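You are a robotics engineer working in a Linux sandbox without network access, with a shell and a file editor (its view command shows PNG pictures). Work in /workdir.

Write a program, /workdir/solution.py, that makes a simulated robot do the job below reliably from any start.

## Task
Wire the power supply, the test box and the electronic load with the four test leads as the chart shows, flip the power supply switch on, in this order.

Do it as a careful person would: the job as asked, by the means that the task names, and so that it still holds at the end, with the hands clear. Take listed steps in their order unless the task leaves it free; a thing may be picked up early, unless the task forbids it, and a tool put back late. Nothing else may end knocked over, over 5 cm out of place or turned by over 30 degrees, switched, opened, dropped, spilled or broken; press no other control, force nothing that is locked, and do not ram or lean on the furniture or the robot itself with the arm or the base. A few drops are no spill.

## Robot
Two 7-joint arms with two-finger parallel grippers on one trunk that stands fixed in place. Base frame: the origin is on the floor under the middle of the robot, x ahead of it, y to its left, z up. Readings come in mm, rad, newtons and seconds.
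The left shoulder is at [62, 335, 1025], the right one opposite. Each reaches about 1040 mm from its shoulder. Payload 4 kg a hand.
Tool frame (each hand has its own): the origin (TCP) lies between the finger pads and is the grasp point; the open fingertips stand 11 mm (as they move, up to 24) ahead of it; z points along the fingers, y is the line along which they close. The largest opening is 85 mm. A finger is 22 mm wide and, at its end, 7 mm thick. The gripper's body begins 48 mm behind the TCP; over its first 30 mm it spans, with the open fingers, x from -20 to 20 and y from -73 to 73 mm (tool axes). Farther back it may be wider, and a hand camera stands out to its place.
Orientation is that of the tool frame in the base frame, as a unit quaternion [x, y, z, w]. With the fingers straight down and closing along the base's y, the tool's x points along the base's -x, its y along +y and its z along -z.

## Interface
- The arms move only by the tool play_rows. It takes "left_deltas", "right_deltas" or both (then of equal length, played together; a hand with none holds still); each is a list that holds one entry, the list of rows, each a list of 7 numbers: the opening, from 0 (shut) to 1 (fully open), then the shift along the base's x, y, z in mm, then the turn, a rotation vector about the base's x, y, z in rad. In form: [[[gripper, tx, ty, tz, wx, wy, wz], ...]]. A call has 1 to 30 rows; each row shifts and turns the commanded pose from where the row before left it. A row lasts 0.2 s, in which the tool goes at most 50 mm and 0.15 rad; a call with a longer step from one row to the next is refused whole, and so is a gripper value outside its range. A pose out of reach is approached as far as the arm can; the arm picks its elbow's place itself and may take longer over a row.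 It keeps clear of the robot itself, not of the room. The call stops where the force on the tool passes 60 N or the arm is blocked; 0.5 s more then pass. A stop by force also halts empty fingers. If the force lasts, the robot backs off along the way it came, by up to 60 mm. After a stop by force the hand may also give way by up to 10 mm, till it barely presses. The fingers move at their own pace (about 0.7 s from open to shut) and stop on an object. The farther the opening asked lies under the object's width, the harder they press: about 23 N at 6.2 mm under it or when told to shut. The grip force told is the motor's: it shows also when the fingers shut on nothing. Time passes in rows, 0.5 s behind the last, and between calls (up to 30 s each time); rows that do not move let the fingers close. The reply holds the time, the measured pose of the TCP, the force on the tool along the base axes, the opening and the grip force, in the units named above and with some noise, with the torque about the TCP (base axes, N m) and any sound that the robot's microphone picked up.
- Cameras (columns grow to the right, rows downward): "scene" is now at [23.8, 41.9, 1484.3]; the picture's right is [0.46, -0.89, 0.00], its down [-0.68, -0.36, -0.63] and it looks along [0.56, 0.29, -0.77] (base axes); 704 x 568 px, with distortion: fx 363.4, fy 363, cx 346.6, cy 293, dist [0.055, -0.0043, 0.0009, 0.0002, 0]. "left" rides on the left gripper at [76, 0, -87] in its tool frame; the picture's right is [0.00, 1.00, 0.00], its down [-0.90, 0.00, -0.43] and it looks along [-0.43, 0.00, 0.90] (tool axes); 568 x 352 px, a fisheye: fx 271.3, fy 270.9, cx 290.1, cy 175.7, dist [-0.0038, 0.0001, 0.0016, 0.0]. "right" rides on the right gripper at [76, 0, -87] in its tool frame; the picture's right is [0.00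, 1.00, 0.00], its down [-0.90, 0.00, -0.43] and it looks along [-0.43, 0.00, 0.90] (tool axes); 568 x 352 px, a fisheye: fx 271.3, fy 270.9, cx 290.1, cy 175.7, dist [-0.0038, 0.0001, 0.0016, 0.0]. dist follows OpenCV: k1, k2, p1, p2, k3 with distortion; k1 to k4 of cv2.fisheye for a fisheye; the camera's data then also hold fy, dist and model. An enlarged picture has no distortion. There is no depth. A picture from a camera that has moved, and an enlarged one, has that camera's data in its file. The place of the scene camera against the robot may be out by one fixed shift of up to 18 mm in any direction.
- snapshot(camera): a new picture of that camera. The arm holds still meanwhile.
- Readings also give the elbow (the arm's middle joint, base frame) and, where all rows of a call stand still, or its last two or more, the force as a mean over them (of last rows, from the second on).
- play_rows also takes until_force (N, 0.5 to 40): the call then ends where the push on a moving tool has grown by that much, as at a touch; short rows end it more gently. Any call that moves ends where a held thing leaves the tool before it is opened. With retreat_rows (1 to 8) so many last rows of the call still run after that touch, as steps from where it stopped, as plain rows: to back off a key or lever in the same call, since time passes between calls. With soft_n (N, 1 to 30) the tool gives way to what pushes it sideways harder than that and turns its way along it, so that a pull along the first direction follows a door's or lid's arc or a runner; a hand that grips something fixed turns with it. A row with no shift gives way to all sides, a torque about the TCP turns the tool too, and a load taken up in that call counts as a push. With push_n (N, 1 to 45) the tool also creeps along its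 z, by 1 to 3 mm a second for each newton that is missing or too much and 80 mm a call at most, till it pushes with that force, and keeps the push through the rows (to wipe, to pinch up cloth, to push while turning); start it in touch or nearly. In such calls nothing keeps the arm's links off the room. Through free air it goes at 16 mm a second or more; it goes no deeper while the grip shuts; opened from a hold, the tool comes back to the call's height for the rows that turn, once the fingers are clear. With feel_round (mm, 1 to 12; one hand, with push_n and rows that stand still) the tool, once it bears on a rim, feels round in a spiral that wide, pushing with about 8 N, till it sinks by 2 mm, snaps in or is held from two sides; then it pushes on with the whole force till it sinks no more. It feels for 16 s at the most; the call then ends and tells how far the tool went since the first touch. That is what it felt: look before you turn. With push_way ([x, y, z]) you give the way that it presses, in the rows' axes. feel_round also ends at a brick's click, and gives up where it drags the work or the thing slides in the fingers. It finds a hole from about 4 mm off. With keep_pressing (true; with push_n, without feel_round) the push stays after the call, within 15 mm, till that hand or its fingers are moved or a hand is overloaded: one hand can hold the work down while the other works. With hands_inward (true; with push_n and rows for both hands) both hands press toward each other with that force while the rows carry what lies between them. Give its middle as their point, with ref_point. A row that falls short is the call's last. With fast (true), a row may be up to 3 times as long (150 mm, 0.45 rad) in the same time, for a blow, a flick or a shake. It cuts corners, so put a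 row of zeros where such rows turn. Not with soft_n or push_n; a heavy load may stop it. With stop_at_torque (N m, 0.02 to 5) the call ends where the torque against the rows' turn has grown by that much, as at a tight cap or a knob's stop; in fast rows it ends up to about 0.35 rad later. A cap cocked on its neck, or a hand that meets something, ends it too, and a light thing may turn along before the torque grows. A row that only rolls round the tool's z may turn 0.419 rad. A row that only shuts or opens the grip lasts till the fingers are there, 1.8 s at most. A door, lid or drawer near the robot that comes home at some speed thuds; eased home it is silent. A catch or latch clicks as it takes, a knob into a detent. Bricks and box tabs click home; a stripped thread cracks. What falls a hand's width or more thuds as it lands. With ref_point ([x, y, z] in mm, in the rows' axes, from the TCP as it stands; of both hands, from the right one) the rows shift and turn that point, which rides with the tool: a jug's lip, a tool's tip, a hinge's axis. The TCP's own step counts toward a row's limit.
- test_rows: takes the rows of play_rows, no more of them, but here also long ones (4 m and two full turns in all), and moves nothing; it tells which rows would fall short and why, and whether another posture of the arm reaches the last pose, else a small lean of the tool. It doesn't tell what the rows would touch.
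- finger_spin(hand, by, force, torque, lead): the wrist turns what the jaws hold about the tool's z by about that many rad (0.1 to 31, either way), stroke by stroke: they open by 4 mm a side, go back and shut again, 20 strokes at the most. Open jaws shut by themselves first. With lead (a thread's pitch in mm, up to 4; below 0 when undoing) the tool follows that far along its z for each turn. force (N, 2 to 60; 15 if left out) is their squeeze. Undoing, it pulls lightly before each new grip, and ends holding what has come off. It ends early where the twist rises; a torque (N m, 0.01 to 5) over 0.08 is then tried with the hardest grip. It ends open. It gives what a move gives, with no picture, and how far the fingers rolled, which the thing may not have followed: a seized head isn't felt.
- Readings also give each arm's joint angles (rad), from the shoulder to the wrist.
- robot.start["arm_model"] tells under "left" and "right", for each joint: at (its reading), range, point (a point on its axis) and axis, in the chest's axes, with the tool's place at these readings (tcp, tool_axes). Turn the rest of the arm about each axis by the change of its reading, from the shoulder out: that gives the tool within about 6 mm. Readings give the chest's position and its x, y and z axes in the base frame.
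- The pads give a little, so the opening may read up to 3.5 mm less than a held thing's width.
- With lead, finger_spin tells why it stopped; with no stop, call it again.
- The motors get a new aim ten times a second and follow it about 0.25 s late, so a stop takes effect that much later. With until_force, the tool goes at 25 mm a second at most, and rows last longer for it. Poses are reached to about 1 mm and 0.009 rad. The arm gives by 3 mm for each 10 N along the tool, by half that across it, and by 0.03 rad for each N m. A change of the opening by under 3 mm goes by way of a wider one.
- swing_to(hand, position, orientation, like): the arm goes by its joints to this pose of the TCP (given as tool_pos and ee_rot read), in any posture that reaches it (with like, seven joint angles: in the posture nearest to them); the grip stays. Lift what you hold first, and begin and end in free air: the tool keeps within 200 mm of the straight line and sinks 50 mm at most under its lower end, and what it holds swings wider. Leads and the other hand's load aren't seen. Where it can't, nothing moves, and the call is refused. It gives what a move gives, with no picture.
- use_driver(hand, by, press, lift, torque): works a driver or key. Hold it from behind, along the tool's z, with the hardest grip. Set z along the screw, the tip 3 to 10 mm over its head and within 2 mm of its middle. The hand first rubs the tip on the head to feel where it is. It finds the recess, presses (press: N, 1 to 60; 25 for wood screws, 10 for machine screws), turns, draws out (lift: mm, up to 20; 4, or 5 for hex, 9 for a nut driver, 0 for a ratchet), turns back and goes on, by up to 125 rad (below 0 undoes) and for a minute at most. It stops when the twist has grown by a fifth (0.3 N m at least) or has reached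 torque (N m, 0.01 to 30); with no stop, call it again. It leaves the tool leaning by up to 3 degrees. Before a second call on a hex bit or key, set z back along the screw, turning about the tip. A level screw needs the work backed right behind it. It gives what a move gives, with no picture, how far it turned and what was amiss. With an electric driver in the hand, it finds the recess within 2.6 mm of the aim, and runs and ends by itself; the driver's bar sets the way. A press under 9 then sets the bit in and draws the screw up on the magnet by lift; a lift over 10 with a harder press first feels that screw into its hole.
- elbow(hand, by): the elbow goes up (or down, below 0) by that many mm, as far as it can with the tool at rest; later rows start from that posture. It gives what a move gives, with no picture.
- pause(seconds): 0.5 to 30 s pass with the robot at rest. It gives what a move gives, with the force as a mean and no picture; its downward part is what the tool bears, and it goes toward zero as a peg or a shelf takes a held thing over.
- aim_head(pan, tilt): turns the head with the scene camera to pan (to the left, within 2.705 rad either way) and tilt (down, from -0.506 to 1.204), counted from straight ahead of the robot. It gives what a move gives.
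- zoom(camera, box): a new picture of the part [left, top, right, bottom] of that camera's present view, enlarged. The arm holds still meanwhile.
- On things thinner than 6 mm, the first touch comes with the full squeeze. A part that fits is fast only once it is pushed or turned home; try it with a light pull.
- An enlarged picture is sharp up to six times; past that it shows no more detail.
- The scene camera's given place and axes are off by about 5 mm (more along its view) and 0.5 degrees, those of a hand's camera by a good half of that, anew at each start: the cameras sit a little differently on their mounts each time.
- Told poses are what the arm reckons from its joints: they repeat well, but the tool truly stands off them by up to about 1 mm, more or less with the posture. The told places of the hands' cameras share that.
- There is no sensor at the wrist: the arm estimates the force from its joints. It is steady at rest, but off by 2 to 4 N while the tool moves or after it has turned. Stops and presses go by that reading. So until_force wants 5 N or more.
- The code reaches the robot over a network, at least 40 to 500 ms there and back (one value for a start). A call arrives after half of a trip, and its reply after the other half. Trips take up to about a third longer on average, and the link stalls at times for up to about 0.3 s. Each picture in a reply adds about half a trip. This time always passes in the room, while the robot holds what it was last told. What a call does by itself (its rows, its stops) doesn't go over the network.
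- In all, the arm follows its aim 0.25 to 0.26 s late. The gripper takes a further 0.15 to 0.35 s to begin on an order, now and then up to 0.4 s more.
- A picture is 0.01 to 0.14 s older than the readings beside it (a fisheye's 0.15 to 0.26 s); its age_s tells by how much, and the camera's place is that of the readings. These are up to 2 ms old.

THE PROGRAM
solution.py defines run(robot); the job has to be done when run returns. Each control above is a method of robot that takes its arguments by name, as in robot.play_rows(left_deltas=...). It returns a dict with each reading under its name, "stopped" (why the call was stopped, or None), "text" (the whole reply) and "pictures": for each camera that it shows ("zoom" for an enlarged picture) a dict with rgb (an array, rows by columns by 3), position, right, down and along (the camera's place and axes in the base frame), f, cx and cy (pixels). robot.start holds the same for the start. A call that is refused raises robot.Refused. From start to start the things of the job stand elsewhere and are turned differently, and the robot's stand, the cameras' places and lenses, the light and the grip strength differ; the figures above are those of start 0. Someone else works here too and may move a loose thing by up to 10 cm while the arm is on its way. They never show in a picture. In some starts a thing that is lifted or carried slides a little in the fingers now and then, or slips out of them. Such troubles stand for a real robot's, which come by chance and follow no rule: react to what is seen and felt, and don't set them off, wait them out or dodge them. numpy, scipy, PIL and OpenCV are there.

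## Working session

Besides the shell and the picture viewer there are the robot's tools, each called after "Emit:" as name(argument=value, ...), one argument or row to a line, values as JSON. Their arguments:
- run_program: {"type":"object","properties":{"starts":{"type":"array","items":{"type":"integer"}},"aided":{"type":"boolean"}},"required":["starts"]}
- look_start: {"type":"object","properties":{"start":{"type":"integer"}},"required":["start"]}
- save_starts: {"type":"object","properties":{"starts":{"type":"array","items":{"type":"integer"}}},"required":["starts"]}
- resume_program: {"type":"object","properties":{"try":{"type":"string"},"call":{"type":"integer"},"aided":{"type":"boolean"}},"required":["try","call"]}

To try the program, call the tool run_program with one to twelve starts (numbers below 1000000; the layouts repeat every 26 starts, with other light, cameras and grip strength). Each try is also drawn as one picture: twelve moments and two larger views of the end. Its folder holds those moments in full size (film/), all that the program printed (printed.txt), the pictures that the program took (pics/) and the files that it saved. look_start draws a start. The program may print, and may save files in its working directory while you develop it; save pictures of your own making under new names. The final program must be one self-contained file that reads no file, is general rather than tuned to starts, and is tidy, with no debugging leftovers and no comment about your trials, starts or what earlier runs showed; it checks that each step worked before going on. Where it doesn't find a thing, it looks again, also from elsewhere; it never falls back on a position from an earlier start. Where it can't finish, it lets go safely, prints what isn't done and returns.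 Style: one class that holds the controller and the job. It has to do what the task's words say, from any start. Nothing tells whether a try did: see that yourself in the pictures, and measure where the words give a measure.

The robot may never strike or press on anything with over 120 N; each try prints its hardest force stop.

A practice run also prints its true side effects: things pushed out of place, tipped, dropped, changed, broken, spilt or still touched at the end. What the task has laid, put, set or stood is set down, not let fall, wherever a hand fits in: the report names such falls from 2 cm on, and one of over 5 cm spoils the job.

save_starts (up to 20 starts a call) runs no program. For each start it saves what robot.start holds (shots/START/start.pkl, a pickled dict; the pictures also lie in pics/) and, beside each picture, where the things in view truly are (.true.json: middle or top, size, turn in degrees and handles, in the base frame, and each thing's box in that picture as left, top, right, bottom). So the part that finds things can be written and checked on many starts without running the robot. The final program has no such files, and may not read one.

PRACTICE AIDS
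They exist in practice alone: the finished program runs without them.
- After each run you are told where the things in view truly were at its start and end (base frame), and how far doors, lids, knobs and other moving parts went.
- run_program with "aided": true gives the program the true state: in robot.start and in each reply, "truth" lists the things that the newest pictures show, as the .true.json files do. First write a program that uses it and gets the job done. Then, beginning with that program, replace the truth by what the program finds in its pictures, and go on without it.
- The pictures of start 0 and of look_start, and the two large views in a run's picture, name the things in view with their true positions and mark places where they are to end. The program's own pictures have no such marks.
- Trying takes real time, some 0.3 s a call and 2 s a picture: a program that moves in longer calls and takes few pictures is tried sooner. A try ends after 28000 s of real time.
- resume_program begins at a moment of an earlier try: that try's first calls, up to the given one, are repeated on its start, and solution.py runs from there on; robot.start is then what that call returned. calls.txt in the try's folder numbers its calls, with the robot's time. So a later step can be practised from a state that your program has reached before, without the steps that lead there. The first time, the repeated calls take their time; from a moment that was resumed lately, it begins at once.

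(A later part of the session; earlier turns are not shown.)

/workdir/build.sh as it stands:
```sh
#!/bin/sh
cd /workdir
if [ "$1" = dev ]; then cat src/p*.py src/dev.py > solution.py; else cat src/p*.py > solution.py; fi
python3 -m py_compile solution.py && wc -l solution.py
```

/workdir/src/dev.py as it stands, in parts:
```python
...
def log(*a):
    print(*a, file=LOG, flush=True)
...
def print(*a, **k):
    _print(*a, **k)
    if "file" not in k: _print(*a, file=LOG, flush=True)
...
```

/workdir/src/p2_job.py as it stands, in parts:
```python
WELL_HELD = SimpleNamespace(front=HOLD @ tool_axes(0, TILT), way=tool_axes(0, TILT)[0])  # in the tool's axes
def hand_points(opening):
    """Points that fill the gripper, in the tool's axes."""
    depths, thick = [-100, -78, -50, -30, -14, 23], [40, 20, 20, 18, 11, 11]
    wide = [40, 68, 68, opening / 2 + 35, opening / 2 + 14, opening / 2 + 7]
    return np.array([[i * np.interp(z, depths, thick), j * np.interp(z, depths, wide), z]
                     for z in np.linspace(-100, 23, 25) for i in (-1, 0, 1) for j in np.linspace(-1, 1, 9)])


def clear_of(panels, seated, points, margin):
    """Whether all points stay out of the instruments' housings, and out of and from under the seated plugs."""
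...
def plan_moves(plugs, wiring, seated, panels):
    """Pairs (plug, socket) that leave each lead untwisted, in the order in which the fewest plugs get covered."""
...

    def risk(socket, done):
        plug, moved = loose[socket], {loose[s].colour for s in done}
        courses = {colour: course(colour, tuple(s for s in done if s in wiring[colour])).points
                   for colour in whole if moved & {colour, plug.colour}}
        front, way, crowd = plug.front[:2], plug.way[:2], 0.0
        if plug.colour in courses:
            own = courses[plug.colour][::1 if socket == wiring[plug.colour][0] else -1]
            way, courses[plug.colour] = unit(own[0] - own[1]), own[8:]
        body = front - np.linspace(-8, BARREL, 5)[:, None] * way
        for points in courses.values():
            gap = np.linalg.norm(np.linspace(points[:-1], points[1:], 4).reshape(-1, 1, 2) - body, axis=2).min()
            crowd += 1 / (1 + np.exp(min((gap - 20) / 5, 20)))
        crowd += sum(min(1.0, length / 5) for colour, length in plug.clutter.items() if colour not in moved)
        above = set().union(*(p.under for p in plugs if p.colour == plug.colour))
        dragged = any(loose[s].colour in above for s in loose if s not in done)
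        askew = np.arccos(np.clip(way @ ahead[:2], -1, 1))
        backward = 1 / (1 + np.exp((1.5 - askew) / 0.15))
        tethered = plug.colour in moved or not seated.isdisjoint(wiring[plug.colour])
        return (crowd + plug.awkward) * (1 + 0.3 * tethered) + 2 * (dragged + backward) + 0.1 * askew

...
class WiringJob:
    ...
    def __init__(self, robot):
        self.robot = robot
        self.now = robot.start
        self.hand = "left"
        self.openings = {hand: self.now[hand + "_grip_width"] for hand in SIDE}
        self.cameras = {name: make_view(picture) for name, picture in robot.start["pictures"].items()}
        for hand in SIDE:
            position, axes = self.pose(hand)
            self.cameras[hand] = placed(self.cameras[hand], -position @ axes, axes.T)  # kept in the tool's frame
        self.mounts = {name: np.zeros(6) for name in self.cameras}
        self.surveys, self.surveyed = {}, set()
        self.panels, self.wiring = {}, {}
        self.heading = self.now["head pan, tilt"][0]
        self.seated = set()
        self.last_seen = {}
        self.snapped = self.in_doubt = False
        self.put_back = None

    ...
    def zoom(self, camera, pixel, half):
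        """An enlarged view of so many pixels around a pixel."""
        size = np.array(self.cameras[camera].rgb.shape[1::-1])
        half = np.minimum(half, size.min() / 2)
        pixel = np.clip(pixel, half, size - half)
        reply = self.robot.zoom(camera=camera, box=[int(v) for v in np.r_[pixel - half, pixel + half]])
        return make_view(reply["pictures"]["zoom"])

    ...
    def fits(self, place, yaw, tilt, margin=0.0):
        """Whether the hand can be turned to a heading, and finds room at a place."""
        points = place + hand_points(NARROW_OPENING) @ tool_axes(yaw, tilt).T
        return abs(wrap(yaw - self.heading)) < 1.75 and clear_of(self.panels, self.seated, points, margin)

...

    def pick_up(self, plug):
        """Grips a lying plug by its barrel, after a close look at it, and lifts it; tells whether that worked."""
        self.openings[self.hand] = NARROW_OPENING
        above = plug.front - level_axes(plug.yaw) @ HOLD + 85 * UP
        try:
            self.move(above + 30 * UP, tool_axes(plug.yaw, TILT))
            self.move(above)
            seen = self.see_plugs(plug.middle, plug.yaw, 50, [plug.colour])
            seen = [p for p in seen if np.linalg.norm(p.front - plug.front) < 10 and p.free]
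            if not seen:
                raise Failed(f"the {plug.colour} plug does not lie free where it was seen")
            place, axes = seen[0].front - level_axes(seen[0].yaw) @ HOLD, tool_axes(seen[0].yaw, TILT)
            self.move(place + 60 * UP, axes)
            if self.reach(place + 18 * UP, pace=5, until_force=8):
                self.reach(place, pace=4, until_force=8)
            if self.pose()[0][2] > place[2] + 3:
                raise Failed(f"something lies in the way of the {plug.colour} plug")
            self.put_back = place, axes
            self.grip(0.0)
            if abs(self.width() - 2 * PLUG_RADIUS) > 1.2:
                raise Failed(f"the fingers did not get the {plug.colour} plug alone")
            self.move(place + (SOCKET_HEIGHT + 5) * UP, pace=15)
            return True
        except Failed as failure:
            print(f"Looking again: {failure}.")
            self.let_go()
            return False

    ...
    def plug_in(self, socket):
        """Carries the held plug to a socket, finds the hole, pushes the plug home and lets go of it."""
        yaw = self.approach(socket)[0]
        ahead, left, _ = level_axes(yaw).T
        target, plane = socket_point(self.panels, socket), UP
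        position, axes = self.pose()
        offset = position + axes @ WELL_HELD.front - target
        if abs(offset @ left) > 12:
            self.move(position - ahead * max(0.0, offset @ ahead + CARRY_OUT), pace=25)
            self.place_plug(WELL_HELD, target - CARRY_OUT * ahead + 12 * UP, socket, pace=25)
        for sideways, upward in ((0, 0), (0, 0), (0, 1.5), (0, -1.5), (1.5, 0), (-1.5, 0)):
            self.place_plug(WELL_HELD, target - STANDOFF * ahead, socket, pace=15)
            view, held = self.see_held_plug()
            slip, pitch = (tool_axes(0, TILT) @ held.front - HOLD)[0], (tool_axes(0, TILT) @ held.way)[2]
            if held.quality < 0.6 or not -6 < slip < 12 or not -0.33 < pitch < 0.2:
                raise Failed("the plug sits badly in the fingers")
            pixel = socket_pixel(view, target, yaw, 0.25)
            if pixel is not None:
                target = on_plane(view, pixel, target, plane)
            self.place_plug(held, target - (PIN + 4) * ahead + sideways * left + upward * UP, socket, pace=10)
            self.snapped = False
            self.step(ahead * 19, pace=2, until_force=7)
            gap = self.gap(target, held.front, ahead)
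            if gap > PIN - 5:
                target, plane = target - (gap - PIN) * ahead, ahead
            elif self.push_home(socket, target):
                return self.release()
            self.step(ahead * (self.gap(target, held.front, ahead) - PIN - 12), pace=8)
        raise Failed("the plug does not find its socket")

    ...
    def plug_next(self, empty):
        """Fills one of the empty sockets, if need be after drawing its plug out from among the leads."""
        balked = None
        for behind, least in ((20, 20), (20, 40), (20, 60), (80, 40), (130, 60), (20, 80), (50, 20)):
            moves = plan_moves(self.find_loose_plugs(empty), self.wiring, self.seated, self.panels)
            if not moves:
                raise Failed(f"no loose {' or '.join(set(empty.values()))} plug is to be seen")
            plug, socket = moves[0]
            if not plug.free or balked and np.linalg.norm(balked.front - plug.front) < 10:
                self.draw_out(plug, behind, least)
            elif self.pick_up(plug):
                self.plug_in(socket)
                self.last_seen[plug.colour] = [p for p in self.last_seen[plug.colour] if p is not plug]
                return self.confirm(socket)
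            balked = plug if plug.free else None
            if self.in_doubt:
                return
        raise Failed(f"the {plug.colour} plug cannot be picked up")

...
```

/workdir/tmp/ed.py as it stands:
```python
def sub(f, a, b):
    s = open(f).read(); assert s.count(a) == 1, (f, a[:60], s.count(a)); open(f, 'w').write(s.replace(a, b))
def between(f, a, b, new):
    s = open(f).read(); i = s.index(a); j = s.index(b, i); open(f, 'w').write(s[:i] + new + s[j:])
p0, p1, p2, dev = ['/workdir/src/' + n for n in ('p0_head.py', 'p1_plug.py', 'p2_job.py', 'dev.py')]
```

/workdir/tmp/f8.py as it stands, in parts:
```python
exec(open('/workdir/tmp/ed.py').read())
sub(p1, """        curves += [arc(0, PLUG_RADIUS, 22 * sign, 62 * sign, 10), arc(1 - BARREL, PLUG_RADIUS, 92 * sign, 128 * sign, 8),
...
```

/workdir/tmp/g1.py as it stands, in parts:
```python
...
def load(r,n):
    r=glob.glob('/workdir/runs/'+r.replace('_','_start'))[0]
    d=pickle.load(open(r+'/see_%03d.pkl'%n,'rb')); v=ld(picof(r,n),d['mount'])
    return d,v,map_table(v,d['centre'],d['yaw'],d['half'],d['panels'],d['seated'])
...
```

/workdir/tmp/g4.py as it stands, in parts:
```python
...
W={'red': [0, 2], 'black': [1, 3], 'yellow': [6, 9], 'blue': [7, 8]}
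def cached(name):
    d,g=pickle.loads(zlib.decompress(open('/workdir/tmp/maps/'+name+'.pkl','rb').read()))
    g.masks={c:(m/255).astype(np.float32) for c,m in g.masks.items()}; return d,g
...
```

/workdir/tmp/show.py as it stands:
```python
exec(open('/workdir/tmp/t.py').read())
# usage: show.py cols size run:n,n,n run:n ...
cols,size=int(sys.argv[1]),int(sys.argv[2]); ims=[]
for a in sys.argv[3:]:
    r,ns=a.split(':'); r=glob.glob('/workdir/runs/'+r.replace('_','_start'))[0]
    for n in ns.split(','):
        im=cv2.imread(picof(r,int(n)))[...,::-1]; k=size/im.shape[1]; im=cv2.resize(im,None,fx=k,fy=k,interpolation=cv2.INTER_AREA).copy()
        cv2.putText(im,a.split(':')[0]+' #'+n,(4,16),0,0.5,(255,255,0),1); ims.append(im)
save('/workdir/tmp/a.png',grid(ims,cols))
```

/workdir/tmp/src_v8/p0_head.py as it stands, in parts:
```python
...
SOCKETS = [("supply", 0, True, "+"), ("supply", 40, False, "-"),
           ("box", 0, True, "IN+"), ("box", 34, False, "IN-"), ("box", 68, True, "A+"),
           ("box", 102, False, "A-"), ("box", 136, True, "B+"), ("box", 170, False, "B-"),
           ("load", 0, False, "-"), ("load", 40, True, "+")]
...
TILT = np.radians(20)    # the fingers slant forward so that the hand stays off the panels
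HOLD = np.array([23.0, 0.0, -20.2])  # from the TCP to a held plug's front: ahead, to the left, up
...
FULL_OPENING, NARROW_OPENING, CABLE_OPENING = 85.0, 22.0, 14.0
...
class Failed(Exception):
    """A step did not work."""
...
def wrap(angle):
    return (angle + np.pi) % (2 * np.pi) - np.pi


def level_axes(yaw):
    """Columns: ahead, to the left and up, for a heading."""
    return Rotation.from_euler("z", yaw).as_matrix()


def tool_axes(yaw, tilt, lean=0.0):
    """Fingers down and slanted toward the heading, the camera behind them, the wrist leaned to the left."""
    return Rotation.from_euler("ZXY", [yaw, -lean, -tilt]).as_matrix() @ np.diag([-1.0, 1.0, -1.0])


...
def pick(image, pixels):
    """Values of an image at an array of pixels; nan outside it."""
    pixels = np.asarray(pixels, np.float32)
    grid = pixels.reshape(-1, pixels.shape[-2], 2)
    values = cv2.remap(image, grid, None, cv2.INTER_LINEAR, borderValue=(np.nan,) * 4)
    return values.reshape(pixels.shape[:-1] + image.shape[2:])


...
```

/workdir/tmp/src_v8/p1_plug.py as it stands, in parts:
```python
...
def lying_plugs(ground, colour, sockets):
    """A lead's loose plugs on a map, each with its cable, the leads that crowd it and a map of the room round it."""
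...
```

View /workdir/tmp/a.png

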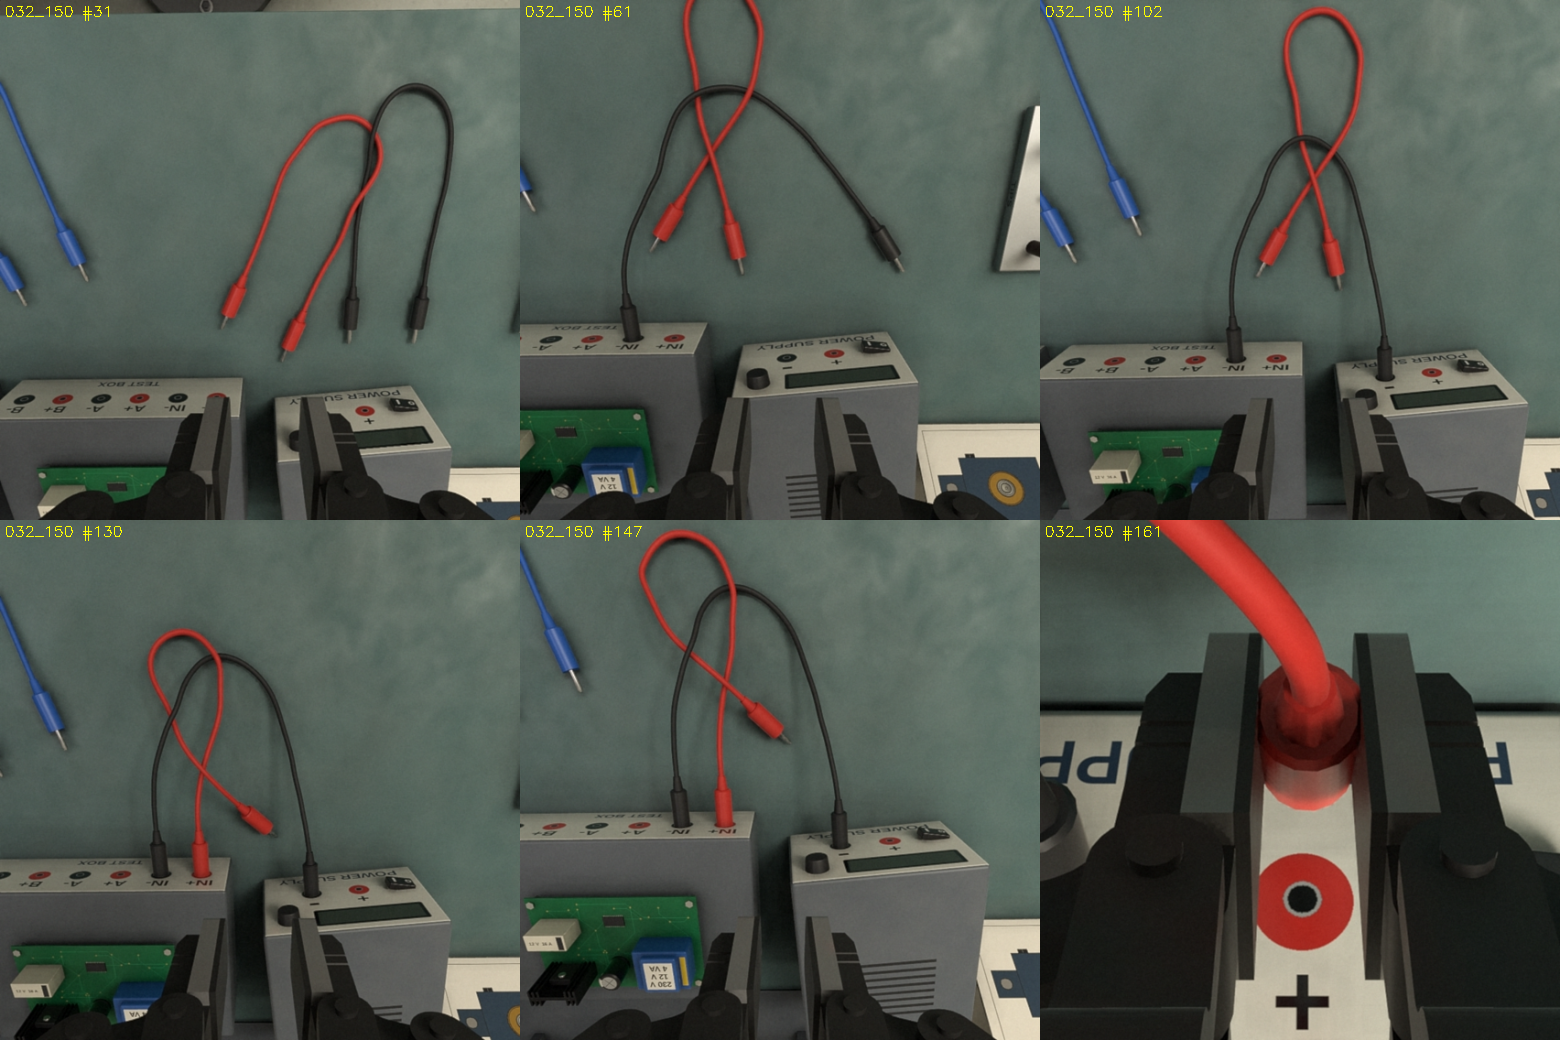

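```bash
cd /workdir && cat tmp/g11.py; cat tmp/g4.py; ls tmp/maps | wc -l; grep -n "under" src/*.py
```

```text
# first moves of the plan on the cached maps
__name__='x'
exec(open('/workdir/tmp/g4.py').read())
def plan(name):
    d,g=cached(name); ps=[]
    for c in sorted(d['colours']):
        n=len([s for s in W[c] if s not in d['seated']]); ps+=sorted(lying_plugs(g,c,W[c]),key=lambda p:-p.score)[:n]
    for p in ps:
        pts=p.front-level_axes(p.yaw)@HOLD+hand_points(NARROW_OPENING)@tool_axes(p.yaw,TILT).T
        p.awkward=not(abs(wrap(p.yaw-d['yaw']))<1.75 and clear_of(d['panels'],d['seated'],pts,0))
    return [(s,sum(p.clutter.values())<5 and not p.awkward) for p,s in plan_moves(ps,W,d['seated'],d['panels'])]
A,B=[pickle.load(open('/workdir/tmp/res_%s.pkl'%n,'rb')) for n in ('old','new')]
for n in B:
    r,k=n.split(':')
    if r[:3] not in ('022','024','026','029') or int(k)>300 or len({p['colour'] for p in B[n]})<2: continue
    if sorted(map(str,[(p['colour'],p['under']) for p in A[n]]))==sorted(map(str,[(p['colour'],p['under']) for p in B[n]])): continue
    L=open('/workdir/runs/'+r.replace('_','_start')+'/log.txt').read().split('[#%s '%k,1)[1].split('plan ',1)
    if 'see' in L[0].split('\n',1)[1]: continue
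    old=eval(L[1].split('\n')[0]); new=plan(n)
    print(n,old,[s for s,f in new],'' if old[0]==new[0][0] else 'CHANGED '+str(new[0][1]))
# usage: g4.py NAME ; runs lying_plugs of the present sources on all cached maps
exec(open('/workdir/tmp/t.py').read())
import multiprocessing as mp, zlib
cv2.setNumThreads(1)
W={'red': [0, 2], 'black': [1, 3], 'yellow': [6, 9], 'blue': [7, 8]}
def cached(name):
    d,g=pickle.loads(zlib.decompress(open('/workdir/tmp/maps/'+name+'.pkl','rb').read()))
    g.masks={c:(m/255).astype(np.float32) for c,m in g.masks.items()}; return d,g
def one(name):
    d,g=cached(name)
    return name,[dict(colour=c,score=p.score,front=p.front,yaw=p.yaw,clutter=p.clutter,under=p.under,cable=p.cable) for c in sorted(d['colours']) for p in lying_plugs(g,c,W[c])]
if __name__=='__main__':
    names=[f[:-4] for f in sorted(os.listdir('/workdir/tmp/maps'))]
    with mp.Pool(2) as p: pickle.dump(dict(p.map(one,names,20)),open('/workdir/tmp/res_%s.pkl'%sys.argv[1],'wb'))
2620
src/dev.py:84:            log("     ", p.colour, "%.2f" % p.score, p.front[:2], round(np.degrees(p.yaw)), {c: round(x) for c, x in p.clutter.items() if x > 0.5}, "AWK" * p.awkward, "" if p.free else "HEMMED", p.under or "", *e)
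src/p1_plug.py:146:        under = {c for c, mask in ground.masks.items() if np.any(hidden & (pick(mask, line) > 0.8))}
src/p1_plug.py:151:                                     yaw=ground.yaw + turn, cable=cable, clutter=clutter, under=under, ground=ground,
src/p2_job.py:15:    """Whether all points stay out of the instruments' housings, and out of and from under the seated plugs."""
src/p2_job.py:81:        above = set().union(*(p.under for p in plugs if p.colour == plug.colour))
```

```bash
cd /workdir && cat > tmp/e10.py <<'EOF'
exec(open('/workdir/tmp/ed.py').read())
sub(p1, '''        under = {c for c, mask in ground.masks.items() if np.any(hidden & (pick(mask, line) > 0.8))}
''', '''        bare = {c: np.r_[np.any(hidden & (pick(mask, line) > 0.8), 0), True].argmax()
                for c, mask in ground.masks.items()}  # how far the cable runs before it passes under each lead
''')
sub(p1, 'clutter=clutter, under=under, ground', 'clutter=clutter, bare=bare, ground')
sub(p2, '''    def risk(socket, done):
''', '''    def bare(colour, other):
        return min(plug.bare[other] for plug in plugs if plug.colour == colour)

    def risk(socket, done):
''')
sub(p2, '''        above = set().union(*(p.under for p in plugs if p.colour == plug.colour))
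        dragged = any(loose[s].colour in above for s in loose if s not in done)
''', '''        waiting = {loose[s].colour for s in loose if s not in done}
        dragged = any(bare(plug.colour, other) < bare(other, plug.colour) for other in waiting)
''')
sub(dev, 'p.under or ""', '{c: int(4 * x) for c, x in p.bare.items() if x < 40} or ""')
# regrip
sub(p2, '''        self.last_seen = {}
''', '''        self.last_seen = {}
        self.droops = [0.0] * len(SOCKETS)  # how far each socket's plug was found to point down as it lay
''')
sub(p2, '''    def pick_up(self, plug):
''', '''    def pick_up(self, plug, droop):
''')
sub(p2, '''            place, axes = seen[0].front - level_axes(seen[0].yaw) @ HOLD, tool_axes(seen[0].yaw, TILT)
''', '''            axes = tool_axes(seen[0].yaw, TILT - droop)
            place = seen[0].front - axes @ WELL_HELD.front
            if not self.fits(place, seen[0].yaw, TILT - droop):
                raise Failed(f"the hand finds no room over the {plug.colour} plug")
''')
sub(p2, '''                raise Failed("the plug sits badly in the fingers")
''', '''                self.droops[socket] = np.clip(self.droops[socket] - pitch, 0.0, 0.45)
                raise Failed("the plug sits badly in the fingers")
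''')
sub(p2, 'elif self.pick_up(plug):', 'elif self.pick_up(plug, self.droops[socket]):')
EOF
python3 tmp/e10.py && sed -i 's/under=p.under/under=p.bare/' tmp/g4.py && cat > tmp/g15.py <<'EOF'
# first moves of the plan on the cached maps, versus the logged ones, where a lead passes under another
__name__='x'
exec(open('/workdir/tmp/g4.py').read())
def plan(name):
    d,g=cached(name); ps=[]
    for c in sorted(d['colours']):
        n=len([s for s in W[c] if s not in d['seated']]); ps+=sorted(lying_plugs(g,c,W[c]),key=lambda p:-p.score)[:n]
    for p in ps:
        pts=p.front-level_axes(p.yaw)@HOLD+hand_points(NARROW_OPENING)@tool_axes(p.yaw,TILT).T
        p.awkward=not(abs(wrap(p.yaw-d['yaw']))<1.75 and clear_of(d['panels'],d['seated'],pts,0))
    return [(s,sum(p.clutter.values())<5 and not p.awkward) for p,s in plan_moves(ps,W,d['seated'],d['panels'])],[(p.colour[:3],{c[:3]:int(4*x) for c,x in p.bare.items() if x<40}) for p in ps if min(p.bare.values())<40]
B=pickle.load(open('/workdir/tmp/res_new.pkl','rb'))
for n in B:
    r,k=n.split(':')
    if r[:3] not in ('022','024','026','029') or int(k)>300 or len({p['colour'] for p in B[n] if p['under']})<2: continue
    L=open('/workdir/runs/'+r.replace('_','_start')+'/log.txt').read().split('[#%s '%k,1)[1].split('plan ',1)
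    if 'see' in L[0].split('\n',1)[1]: continue
    old=eval(L[1].split('\n')[0]); new,u=plan(n)
    print(n,int(r[4:])%26,old,[s for s,f in new],'' if old[0]==new[0][0] else 'CHANGED '+str(new[0][1]),u)
EOF
./build.sh dev && timeout 500 python3 tmp/g15.py
```

```text
1485 solution.py
022_139:25 9 [0, 2, 3, 1] [3, 1, 0, 2] CHANGED True [('bla', {'red': 136}), ('red', {'bla': 104})]
022_150:25 20 [2, 0, 3, 1] [2, 0, 3, 1]  [('bla', {'red': 72}), ('red', {'bla': 156})]
022_150:50 20 [0, 3, 1] [0, 3, 1]  [('bla', {'red': 28}), ('red', {'bla': 124})]
024_165:25 9 [0, 2, 3, 1] [3, 1, 0, 2] CHANGED True [('bla', {'red': 136}), ('red', {'bla': 104})]
024_176:25 20 [2, 0, 3, 1] [2, 0, 3, 1]  [('bla', {'red': 72}), ('red', {'bla': 156})]
024_176:50 20 [0, 3, 1] [0, 3, 1]  [('bla', {'red': 24}), ('red', {'bla': 120})]
024_191:25 9 [0, 2, 3, 1] [3, 1, 0, 2] CHANGED True [('bla', {'red': 136}), ('red', {'bla': 104})]
029_167775:267 23 [2, 0, 3, 1] [0] CHANGED False []
029_167775:278 23 [2, 0, 3, 1] [0, 3, 1] CHANGED True [('bla', {'red': 68}), ('bla', {'red': 16})]
```

```bash
cd /workdir && grep -n "see \[" runs/032_start139/log.txt | grep " 165" | head -12; sed -i 's/^MODE = .*/MODE = "full"/' src/dev.py; ./build.sh dev
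```

```text
23:[#31 t54 l] see [547.3  96.2 746.6] 165
44:[#61 t100 l] see [584.9 106.8 746.6] 165
66:[#93 t149 l] see [601.8 168.6 746.6] 165
73:[#96 t152 l] see [585.4 156.  746.6] 165
81:[#110 t186 l] see [605.6 170.4 746.6] 165
87:[#113 t189 l] see [540.5 134.6 746.6] 165
94:[#127 t222 l] see [573.3 170.8 746.6] 165
99:[#130 t226 l] see [549.9 104.1 746.6] 165
105:[#144 t260 l] see [569.8 160.1 746.6] 165
110:[#147 t264 l] see [519.9  23.2 746.6] 165
115:[#161 t298 l] see [563.3 107.1 746.6] 165
120:[#164 t301 l] see [513.  129.  746.6] 165
1485 solution.py
```

```bash
cd /workdir && python3 tmp/show.py 3 480 032_139:31,61,93,110,127,161
```

```text
(no output)
```

View /workdir/tmp/a.png

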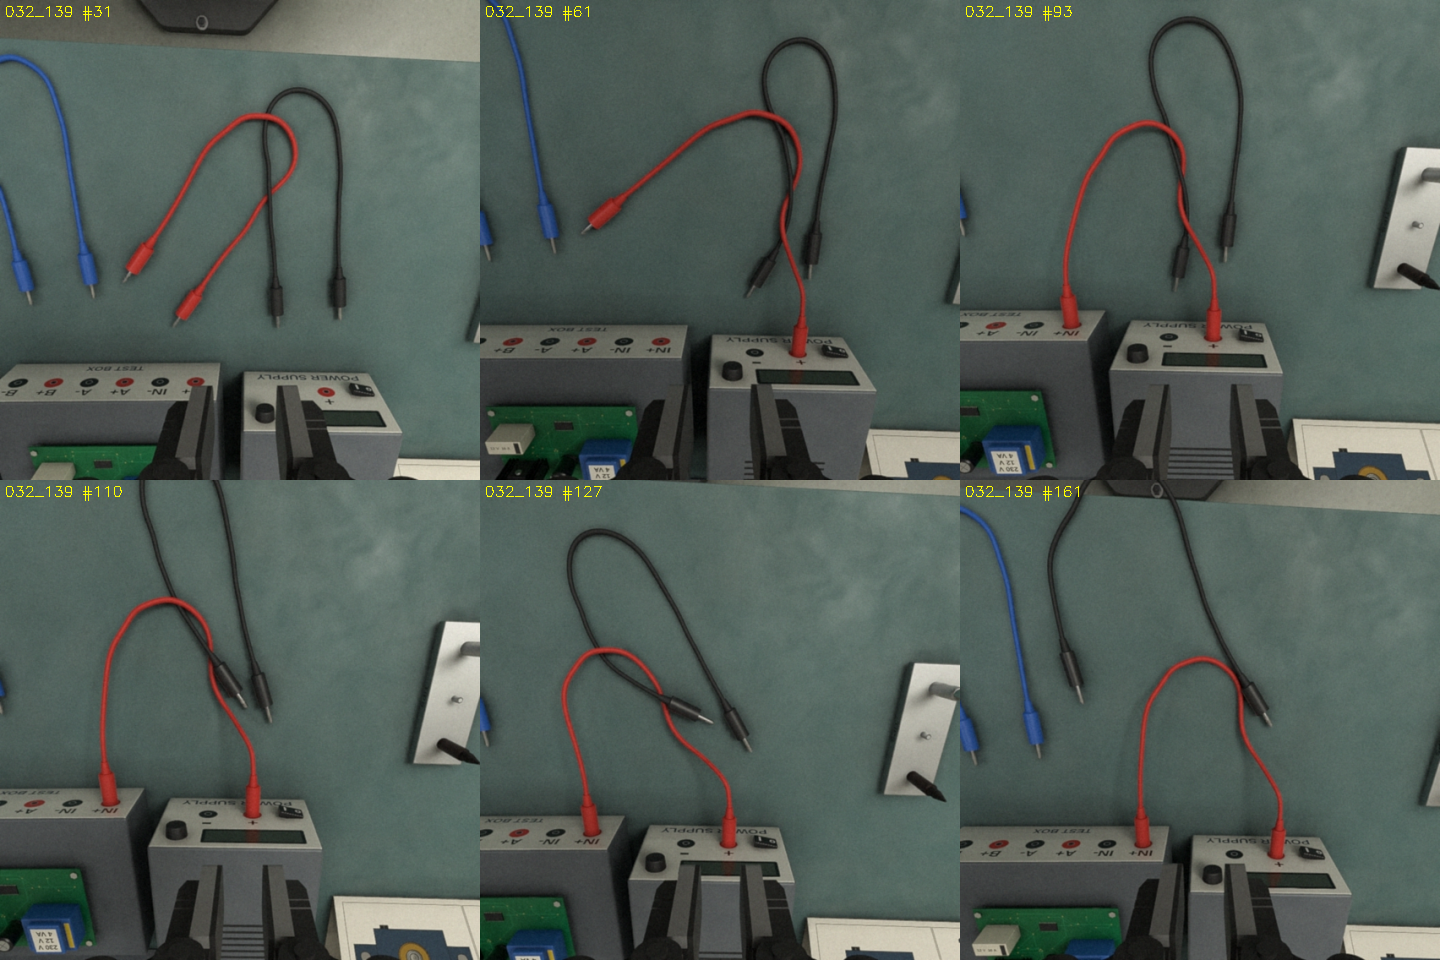

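```bash
cd /workdir && sed -i 's/^RESUME = .*/RESUME = ["032_150:182"]/' src/dev.py && ./build.sh dev && sed -n 178,186p runs/032_start150/calls.txt | cut -c1-120
```

```text
1485 solution.py
178 302.1 s pause
179 302.3 s zoom
180 304.9 s play_rows
181 306.2 s pause
182 306.5 s zoom
183 309.0 s play_rows
184 310.2 s play_rows
185 311.4 s pause
186 311.7 s zoom
```

Emit:
resume_program(
  try="032_start150",
  call=182,
  aided=true,
)

```text
start 150: the program ran to its end; ended at 1650 s after 676 calls; force stops 0; side effects: none; picture: runs/033_start150/film.png
truly, at the start (base frame, mm): black test lead middle [514.0, 214.0, 744.0]; black plug middle [618.0, 241.0, 746.0], turned -92.0 degrees; black plug middle [618.0, 181.0, 746.0], turned -90.0 degrees; red test lead middle [526.0, 145.0, 744.0]; red plug middle [638.0, 129.0, 746.0], turned -112.0 degrees; red plug middle [605.0, 75.0, 746.0], turned -115.0 degrees; blue test lead middle [469.0, -115.0, 743.0]; blue plug middle [558.0, -56.0, 746.0], turned -74.0 degrees; blue plug middle [579.0, -114.0, 746.0], turned -74.0 degrees; yellow test lead middle [440.0, -260.0, 743.0]; yellow plug middle [525.0, -187.0, 746.0], turned -65.0 degrees; yellow plug middle [545.0, -246.0, 746.0], turned -65.0 degrees; power supply switch middle [690.0, 227.0, 782.0], turned to -12.0 degrees (shut -12.0, open 12.0); new tip middle [535.0, 355.0, 783.0], turned -90.0 degrees; burnt tip middle [615.0, 355.0, 783.0], turned -90.0 degrees; tip stand middle [575.0, 355.0, 751.0], turned 0.0 degrees
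truly, at the end (base frame, mm): black test lead middle [571.0, 100.0, 780.0]; black plug middle [687.0, 152.0, 782.0], turned -85.0 degrees; black plug middle [654.0, 38.0, 782.0], turned -92.0 degrees; red test lead middle [513.0, 99.0, 761.0]; red plug middle [486.0, 5.0, 747.0], turned 41.0 degrees; red plug middle [656.0, 72.0, 782.0], turned 88.0 degrees; blue test lead middle [469.0, -115.0, 743.0]; blue plug middle [558.0, -56.0, 746.0], turned -74.0 degrees; blue plug middle [579.0, -114.0, 746.0], turned -74.0 degrees; yellow test lead middle [440.0, -260.0, 743.0]; yellow plug middle [525.0, -187.0, 746.0], turned -65.0 degrees; yellow plug middle [545.0, -246.0, 746.0], turned -65.0 degrees; power supply switch middle [690.0, 227.0, 782.0], turned to -12.0 degrees (shut -12.0, open 12.0); screw terminal middle [540.0, -575.0, 757.0], turned 90.0 degrees; test box middle [739.0, -17.0, 801.0], turned -92.0 degrees; transformer middle [610.0, -575.0, 763.0], turned 0.0 degrees
truly, parts that move: power supply switch turns from -12 (shut) to 12 (open) degrees: -12 at the start, -12 to -12 on the way, -12 at the end
Trying again: the plug sits badly in the fingers.
Looking again: the hand finds no room over the red plug.
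Looking again: the hand finds no room over the red plug.
Trying again: the left arm was stopped: stopped in row 7 (left hand): the arm was blocked; the commanded pose is now the measured one.
Looking again: the red plug does not lie free where it was seen.
Looking again: the fingers did not get the red plug alone.
Looking again: the fingers did not get the red plug alone.
Trying again: the red plug cannot be picked up.
Looking again: the fingers did not get the red plug alone.
Looking again: the fingers did not get the red plug alone.
Looking again: the fingers did not get the red plug alone.
Looking again: the fingers did not get the red plug alone.
Trying again: the red plug cannot be picked up.
Looking again: the fingers did not get the red plug alone.
Looking again: the fingers did not get the red plug alone.
Looking again: the fingers did not get the red plug alone.
Looking again: the fingers did not get the red plug alone.
Trying again: the red plug cannot be picked up.
Looking again: the fingers did not get the red plug alone.
Looking again: the fingers did not get the red plug alone.
Looking again: the fingers did not get the red plug alone.
Looking again: the fingers did not get the red plug alone.
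Trying again: the red plug cannot be picked up.
Looking again: the fingers did not get the red plug alone.
Looking again: the fingers did not get the red plug alone.
CRASH n.py", line 1381, in pick_up
    if s.picks > 20: raise RuntimeError("enough")
                     ^^^^^^^^^^^^^^^^^^^^^^^^^^^^
RuntimeError: enough

end [#858 t1650 l] [1, 2, 3] real 2167
```

```bash
cd /workdir && grep -v "track\|SOCKET\|side R" runs/033_start150/log.txt | cut -c1-210 | sed -n 1,110p
```

```text
[#185 t0 l] WIRE supply
[#188 t311 l] see [566.6 182.  747.4] 165
      red 0.94 [634.4 117.9] 43 {}   {'black': 88} err [-24.2   1.5  -5.6] -175 tilt 64
      plan [0]
[#188 t311 l] PICK red [634.4 117.9]
[#192 t316 l] see [624.2 108.3 747.4] 50
      red 0.90 [635.2 119.8] 26 {}    err [-26.1   0.5  -5.6] 168 tilt 64
[#196 t326 l] grip 0.0 -> 12.9 43.1 [614.1 110.3 767.7] [-0.5  1.5  1.3]
[#197 t327 l] PLUG_IN 0
[#202 t333 l] held slip [ 4.2  0.7 -3.6] yaw,pitch [  0.1 -20.9] q 0.61 err [-30.1   2.6  -8.9] tilt 65
Trying again: the plug sits badly in the fingers.
[#206 t345 l] grip 21.0 -> 21.3 0.0 [613.7 108.3 768. ] [ 0.2  0.2 -0.2]
[#223 t372 l] see [624.2 108.3 747.4] 165
      red 0.92 [644.1 123.1] 34 {}   {'black': 100} err [-24.4   2.2  -6.6] 178 tilt 62
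      plan [0]
[#223 t372 l] PICK red [644.1 123.1]
[#227 t377 l] see [632.5 115.2 747.4] 50
      red 0.89 [645.4 125.5] 30 {}    err [-26.8   1.   -6.6] 174 tilt 62
Looking again: the hand finds no room over the red plug.
[#228 t380 l] grip 21.0 -> 21.3 0.1 [624.5 109.9 851.7] [-1.2 -0.5 -1.9]
[#233 t389 l] see [632.5 115.2 747.4] 165
      red 0.93 [644.  123.1] 35 {}   {'black': 100} err [-24.3   2.1  -6.6] 179 tilt 62
      plan [0]
[#233 t389 l] DRAW red [644.  123.1]
[#236 t392 l] see [602.9  94.7 747.4] 165
      red 0.92 [644.2 122.8] 34 {}   {'black': 96} err [-24.3   2.5  -6.6] 178 tilt 62
      grip at 86 yaw 30 shift [-32.  32.   0.] turn -24
   #240 stopped in row 5 (left hand): touch
      guarded [577.2  68.6 769.3] [0.6 1.4 1.7]
[#241 t404 l] grip 0.0 -> 0.0 34.9 [576.8  69.5 768.5] [-1.1  2.2  2.8]
[#245 t413 l] grip 14.0 -> 14.0 0.1 [545.7 100.7 769.9] [ 0.1 -1.9  1.2]
[#250 t425 l] see [632.5 115.1 747.4] 165
      red 0.94 [634.4 128.6] 41 {'black': 1}   {'black': 92} err [-23.1   0.   -1.6] -178 tilt 78
      plan [0]
[#250 t425 l] PICK red [634.4 128.6]
[#254 t430 l] see [623.8 119.5 747.4] 50
      red 0.93 [634.8 130.2] 39 {}    err [-24.4  -1.   -1.6] 180 tilt 78
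Looking again: the hand finds no room over the red plug.
[#255 t433 l] grip 21.0 -> 20.6 0.1 [616.9 114.  852.7] [-1.9  2.5  1.6]
[#260 t443 l] see [623.8 119.5 747.4] 165
      red 0.94 [634.9 128.9] 41 {'black': 2}   {'black': 92} err [-23.7   0.1  -1.6] -178 tilt 78
      plan [0]
[#260 t443 l] DRAW red [634.9 128.9]
[#263 t446 l] see [597.1  96.2 747.4] 165
      red 0.94 [634.7 128.5] 41 {'black': 1}   {'black': 92} err [-23.2   0.3  -1.6] -178 tilt 78
      grip at 87 yaw 30 shift [-47.9 -80.1   0. ] turn -48
[#268 t457 l] grip 0.0 -> 2.1 42.2 [571.6  69.  765.8] [-2.1  3.   0.1]
   #270 stopped in row 24 (left hand): touch
      guarded [541.1  15.5 773.2] [4.  1.1 2.1]
[#272 t468 l] grip 14.0 -> 13.3 0.0 [543.7  17.4 767.3] [ 0.8  3.1 -1.4]
   #274 stopped in row 7 (left hand): touch
      guarded [547.8  23.6 842.1] [ 7.   2.  -2.7]
[#276 t477 l] grip 20.0 -> 18.9 0.0 [544.5  20.  815.4] [ 3.9  2.6 -2.1]
   #277 stopped in row 6 (left hand): touch
      guarded [547.9  23.2 835.6] [ 4.6  0.1 -0.9]
[#279 t483 l] grip 26.0 -> 25.5 0.0 [546.   21.4 815.3] [3.2 0.9 0.2]
   #280 stopped in row 4 (left hand): touch
      guarded [548.   23.5 829.9] [ 1.7  3.9 -0.6]
[#282 t489 l] grip 32.0 -> 31.8 0.0 [547.1  22.4 814.8] [1.4 1.  0.5]
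   #283 stopped in row 3 (left hand): touch
      guarded [547.9  22.8 822.4] [ 5.1  3.3 -2.2]
[#285 t495 l] grip 38.0 -> 38.1 0.0 [547.8  22.5 813.5] [ 4.   2.7 -2.4]
[#285 t495 l] SNAG 12
   #287 stopped in row 7 (left hand): the arm was blocked
Trying again: the left arm was stopped: stopped in row 7 (left hand): the arm was blocked; the commanded pose is now the measured one.
[#288 t502 l] grip 21.0 -> 21.3 0.1 [620.7 110.3 956.6] [ 1.1  0.8 -1.3]
   !!MOVED #295 test box [755.0, -25.0, 801.0] [739.0, -17.0, 801.0]
[#298 t514 l] FIND_AGAIN box
      front box [-12.5  10.    0. ] -2.1 q 0.71
      front box [0.1 0.1 0. ] -0.0 q 0.83
[#313 t532 l] see [624.3 119.8 747.4] 165
      red 0.94 [620. 113.] 35 {}   {'black': 56} err [-23.4   1.5  -2.6] 179 tilt 72
      plan [0]
[#313 t532 l] PICK red [620. 113.]
[#317 t538 l] see [608.5 105.  747.4] 50
      red 0.93 [619.7 114. ] 32 {'red': 8}  HEMMED  err [-23.8   0.6  -2.6] 176 tilt 72
Looking again: the red plug does not lie free where it was seen.
[#318 t540 l] grip 21.0 -> 21.3 0.1 [601.   99.5 852.8] [-1.3  1.8  0.7]
[#323 t550 l] see [608.5 105.  747.4] 165
      red 0.93 [620.  113.2] 35 {}   {'black': 56} err [-23.5   1.4  -2.6] 179 tilt 72
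      plan [0]
[#323 t550 l] DRAW red [620.  113.2]
[#326 t553 l] see [579.   84.6 747.4] 165
      red 0.93 [619.8 113.1] 35 {}   {'black': 52} err [-23.3   1.5  -2.6] 179 tilt 72
      grip at 134 yaw -41 shift [-15.9 -40.    0. ] turn -33
[#331 t565 l] grip 0.0 -> 3.1 42.6 [492.5  71.7 765.9] [1.1 0.2 1. ]
[#335 t574 l] grip 14.0 -> 14.0 0.0 [476.3  31.  766.6] [ 1.3 -1.4 -0.8]
[#340 t588 l] see [608.5 105.2 747.4] 165
      red 0.81 [575.5  91.2] 42 {'red': 26, 'black': 3}  HEMMED {'black': 8} err [-22.9   1.2 -11.6] 179 tilt 90
      plan [0]
[#340 t588 l] DRAW red [575.5  91.2]
[#343 t591 l] see [538.6  57.5 747.4] 165
      red 0.84 [578.3  92.8] 42 {'red': 25, 'black': 8}  HEMMED {'black': 8} err [-26.1   2.  -11.6] 179 tilt 90
      grip at 71 yaw 38 shift [-23.9 -56.    0. ] turn -32
[#348 t602 l] grip 0.0 -> 2.4 43.1 [527.   44.8 765.2] [ 0.  -1.9 -1.5]
[#352 t612 l] grip 14.0 -> 14.3 0.0 [503.4 -12.2 766. ] [-0.8  0.8 -1.7]
[#357 t625 l] see [565.2  81.8 747.4] 165
      red 0.94 [570.   -9.4] -8 {}    err [-23.   -0.8   0.4] -178 tilt 90
      plan [0]
[#357 t625 l] PICK red [570.   -9.4]
[#361 t630 l] see [556.1  -7.3 747.4] 50
      red 0.93 [570.1  -9.3] -9 {}    err [-23.2  -0.8   0.4] -179 tilt 90
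[#365 t639 l] grip 0.0 -> 0.0 32.4 [556.2  -8.  777.5] [ 0.3 -0.8  5.6]
Looking again: the fingers did not get the red plug alone.
[#366 t642 l] grip 21.0 -> 20.6 0.1 [556.3  -7.9 777.8] [ 0.  -0.8 -0.1]
[#371 t654 l] see [556.1  -7.3 747.4] 165
      red 0.93 [570.3  -9.8] -9 {}    err [-22.5  -0.2   0.4] -179 tilt 89
      plan [0]
[#371 t654 l] DRAW red [570.3  -9.8]
[#374 t657 l] see [521.   -1.7 747.4] 165
```

```bash
cd /workdir && sed -n 258,286p runs/033_start150/calls.txt | cut -c1-150; cat tmp/exp_snag.py | head -50; grep -n -B12 "SNAG" runs/032_start{113,124,156026}/log.txt | cut -c1-170 | grep -v "see \[\|err \["
```

```text
258 441.4 s play_rows
259 442.7 s pause
260 442.9 s zoom
261 444.5 s play_rows
262 445.7 s pause
263 446.0 s zoom
264 448.6 s play_rows
265 450.0 s play_rows
266 452.9 s play_rows
267 454.9 s play_rows
268 457.1 s play_rows
269 458.2 s play_rows
270 463.8 s play_rows
271 465.2 s play_rows
272 468.2 s play_rows
273 470.0 s play_rows
274 472.4 s play_rows
275 473.7 s play_rows
276 476.7 s play_rows
277 478.8 s play_rows
278 480.2 s play_rows
279 483.2 s play_rows
280 485.0 s play_rows
281 486.4 s play_rows
282 489.2 s play_rows
283 490.7 s play_rows
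284 491.9 s play_rows
285 495.0 s play_rows
286 496.4 s play_rows
import numpy as np, cv2
def run(robot):
    ims=[]
    def go(name, rows, **k):
        r=robot.play_rows(left_deltas=[rows], **k)
        print(name, r["stopped"] and r["stopped"][:40], r["left_tool_pos"], r["left_force"], r["left_grip_width"]); return r
    def pic():
        robot.pause(seconds=0.5); ims.append(np.array(robot.snapshot(camera="left")["pictures"]["left"]["rgb"]))
    def up(g, top=985):
        r=robot.pause(seconds=0.5)
        while r["left_tool_pos"][2] < top:
            n=int(min(30,np.ceil((top-r["left_tool_pos"][2])/5)))
            r=go("up",[[g,0,0,5,0,0,0]]*n, until_force=8)
            if r["stopped"]: return False
        return True
    g=14/85
    go("release",[[g,0,0,12.5,0,0,0]]*4+[[g]+[0]*6]); pic()
    for name,opening,turn,drop in (("down",14,0,50),("open",35,0,50),("turn",35,1.0,80),("turn back",22,-1.0,80)):
        free=up(g); pic()
        if free: print("FREE before", name); break
        go("lower",[[g,0,0,-drop/4,0,0,0]]*4); g=opening/85
        go(name,[[g,0,0,0,0,0,turn/10]]*10); pic()
    while len(ims)%3: ims.append(0*ims[0])
    cv2.imwrite("all.png",np.vstack([np.hstack(ims[i:i+3]) for i in range(0,len(ims),3)])[...,::-1])
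runs/032_start113/log.txt-125-      plan [3]
runs/032_start113/log.txt-126-[#176 t278 l] DRAW black [462.9  62.6]
runs/032_start113/log.txt-129-      grip at 147 yaw 77 shift [11.3 71.6  0. ] turn -2
runs/032_start113/log.txt-130-[#184 t297 l] grip 0.0 -> 2.0 41.6 [558.  175.1 764. ] [-0.4  0.2  0.7]
runs/032_start113/log.txt-131-   #187 stopped in row 3 (left hand): touch
runs/032_start113/log.txt-132-      guarded [566.2 247.3 767.7] [0.1 1.2 1.6]
runs/032_start113/log.txt-133-[#188 t307 l] grip 14.0 -> 13.9 0.0 [566.6 247.  767.7] [1.9 0.4 2.8]
runs/032_start113/log.txt-134-   #190 stopped in row 18 (left hand): touch
runs/032_start113/log.txt-135-      guarded [567.7 243.8 910.9] [-1.1  0.4  2.3]
runs/032_start113/log.txt-136-[#192 t318 l] grip 20.0 -> 20.1 0.0 [565.7 247.2 816.7] [-1.7 -1.   1.6]
runs/032_start113/log.txt:137:[#193 t325 l] SNAG 4
--
runs/032_start124/log.txt-99-[#139 t246 l] DRAW red [662.7  90. ]
runs/032_start124/log.txt-102-      grip at 158 yaw -2 shift [-32.2 -31.8   0. ] turn -27
runs/032_start124/log.txt-103-[#147 t262 l] grip 0.0 -> 2.3 40.5 [508.1  56.8 764.2] [ 0.1 -0.3 -1.3]
runs/032_start124/log.txt-104-[#151 t271 l] grip 14.0 -> 13.6 0.3 [475.4  25.2 764.6] [-1.2  1.2  0.5]
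runs/032_start124/log.txt-105-   #153 stopped in row 11 (left hand): touch
runs/032_start124/log.txt-106-      guarded [480.4  27.1 867.2] [ 3.6 -0.5 -1.3]
runs/032_start124/log.txt-107-[#155 t281 l] grip 20.0 -> 19.7 0.3 [473.9  25.2 815.8] [-0.3  0.  -0.2]
runs/032_start124/log.txt-108-   #156 stopped in row 11 (left hand): touch
runs/032_start124/log.txt-109-      guarded [479.1  26.4 870.5] [ 4.4  1.6 -2.1]
runs/032_start124/log.txt-110-[#158 t288 l] grip 26.0 -> 25.5 0.1 [473.5  24.6 815.4] [ 0.9 -0.4  0.2]
runs/032_start124/log.txt:111:[#159 t296 l] SNAG 7
--
runs/032_start156026/log.txt-189-   #291 stopped in row 19 (left hand): touch
runs/032_start156026/log.txt-190-      guarded [552.  394.  770.1] [ 1.1 -0.4  0.6]
runs/032_start156026/log.txt-191-[#293 t416 l] grip 14.0 -> 14.1 0.1 [553.  394.9 765.9] [-0.1  2.  -0.7]
runs/032_start156026/log.txt-192-   #295 stopped in row 9 (left hand): touch
runs/032_start156026/log.txt-193-      guarded [552.3 398.6 851.5] [ 1.9  3.4 -4. ]
runs/032_start156026/log.txt-194-[#297 t423 l] grip 20.0 -> 19.9 0.1 [551.6 390.8 815.4] [-0.9 -1.6  0.2]
runs/032_start156026/log.txt-195-   #298 stopped in row 8 (left hand): touch
runs/032_start156026/log.txt-196-      guarded [551.5 394.2 850.4] [ 3.9  4.8 -3.2]
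runs/032_start156026/log.txt-197-[#300 t429 l] grip 26.0 -> 26.4 0.1 [551.2 389.5 814.4] [0.6 0.6 0. ]
runs/032_start156026/log.txt-198-   #301 stopped in row 11 (left hand): touch
runs/032_start156026/log.txt-199-      guarded [551.6 394.8 866.2] [ 1.9  1.4 -3.4]
runs/032_start156026/log.txt-200-[#303 t436 l] grip 32.0 -> 32.5 0.1 [551.5 391.5 814.1] [ 0.9  0.5 -1.6]
runs/032_start156026/log.txt:201:[#304 t444 l] SNAG 10
```

```bash
cd /workdir && cat > solution.py <<'EOF'
import numpy as np, cv2
def run(robot):
    ims=[]
    def go(name, rows, **k):
        r=robot.play_rows(left_deltas=[rows], **k)
        print(name, r["stopped"] and r["stopped"][:40], r["left_tool_pos"], r["left_force"], r["left_grip_width"]); return r
    def pic():
        r=robot.pause(seconds=0.5); a=np.array(robot.snapshot(camera="left")["pictures"]["left"]["rgb"])
        z=np.array(robot.zoom(camera="left",box=[170,90,410,330])["pictures"]["zoom"]["rgb"])
        ims.append(np.hstack([a,cv2.resize(z,(352,352),interpolation=cv2.INTER_AREA)]))
    def up(g, top=985):
        r=robot.pause(seconds=0.5)
        while r["left_tool_pos"][2] < top:
            n=int(min(30,np.ceil((top-r["left_tool_pos"][2])/5)))
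            r=go("up",[[g,0,0,5,0,0,0]]*n, until_force=8)
            if r["stopped"]: return False
        return True
    g=14/85; pic()
    go("release",[[g,0,0,12.5,0,0,0]]*4+[[g]+[0]*6]); pic()
    for name,opening,turn,drop in (("shut",0,0,50),("turn",0,0.8,60),("turn back",14,-1.6,60)):
        free=up(g); pic()
        if free: print("FREE before", name); break
        go("lower",[[g,0,0,-drop/4,0,0,0]]*4); g=opening/85
        go(name,[[g,0,0,0,0,0,turn/16]]*16); pic()
    while len(ims)%2: ims.append(0*ims[0])
    cv2.imwrite("all.png",np.vstack([np.hstack(ims[i:i+2]) for i in range(0,len(ims),2)])[...,::-1])
EOF
```

```text
(no output)
```

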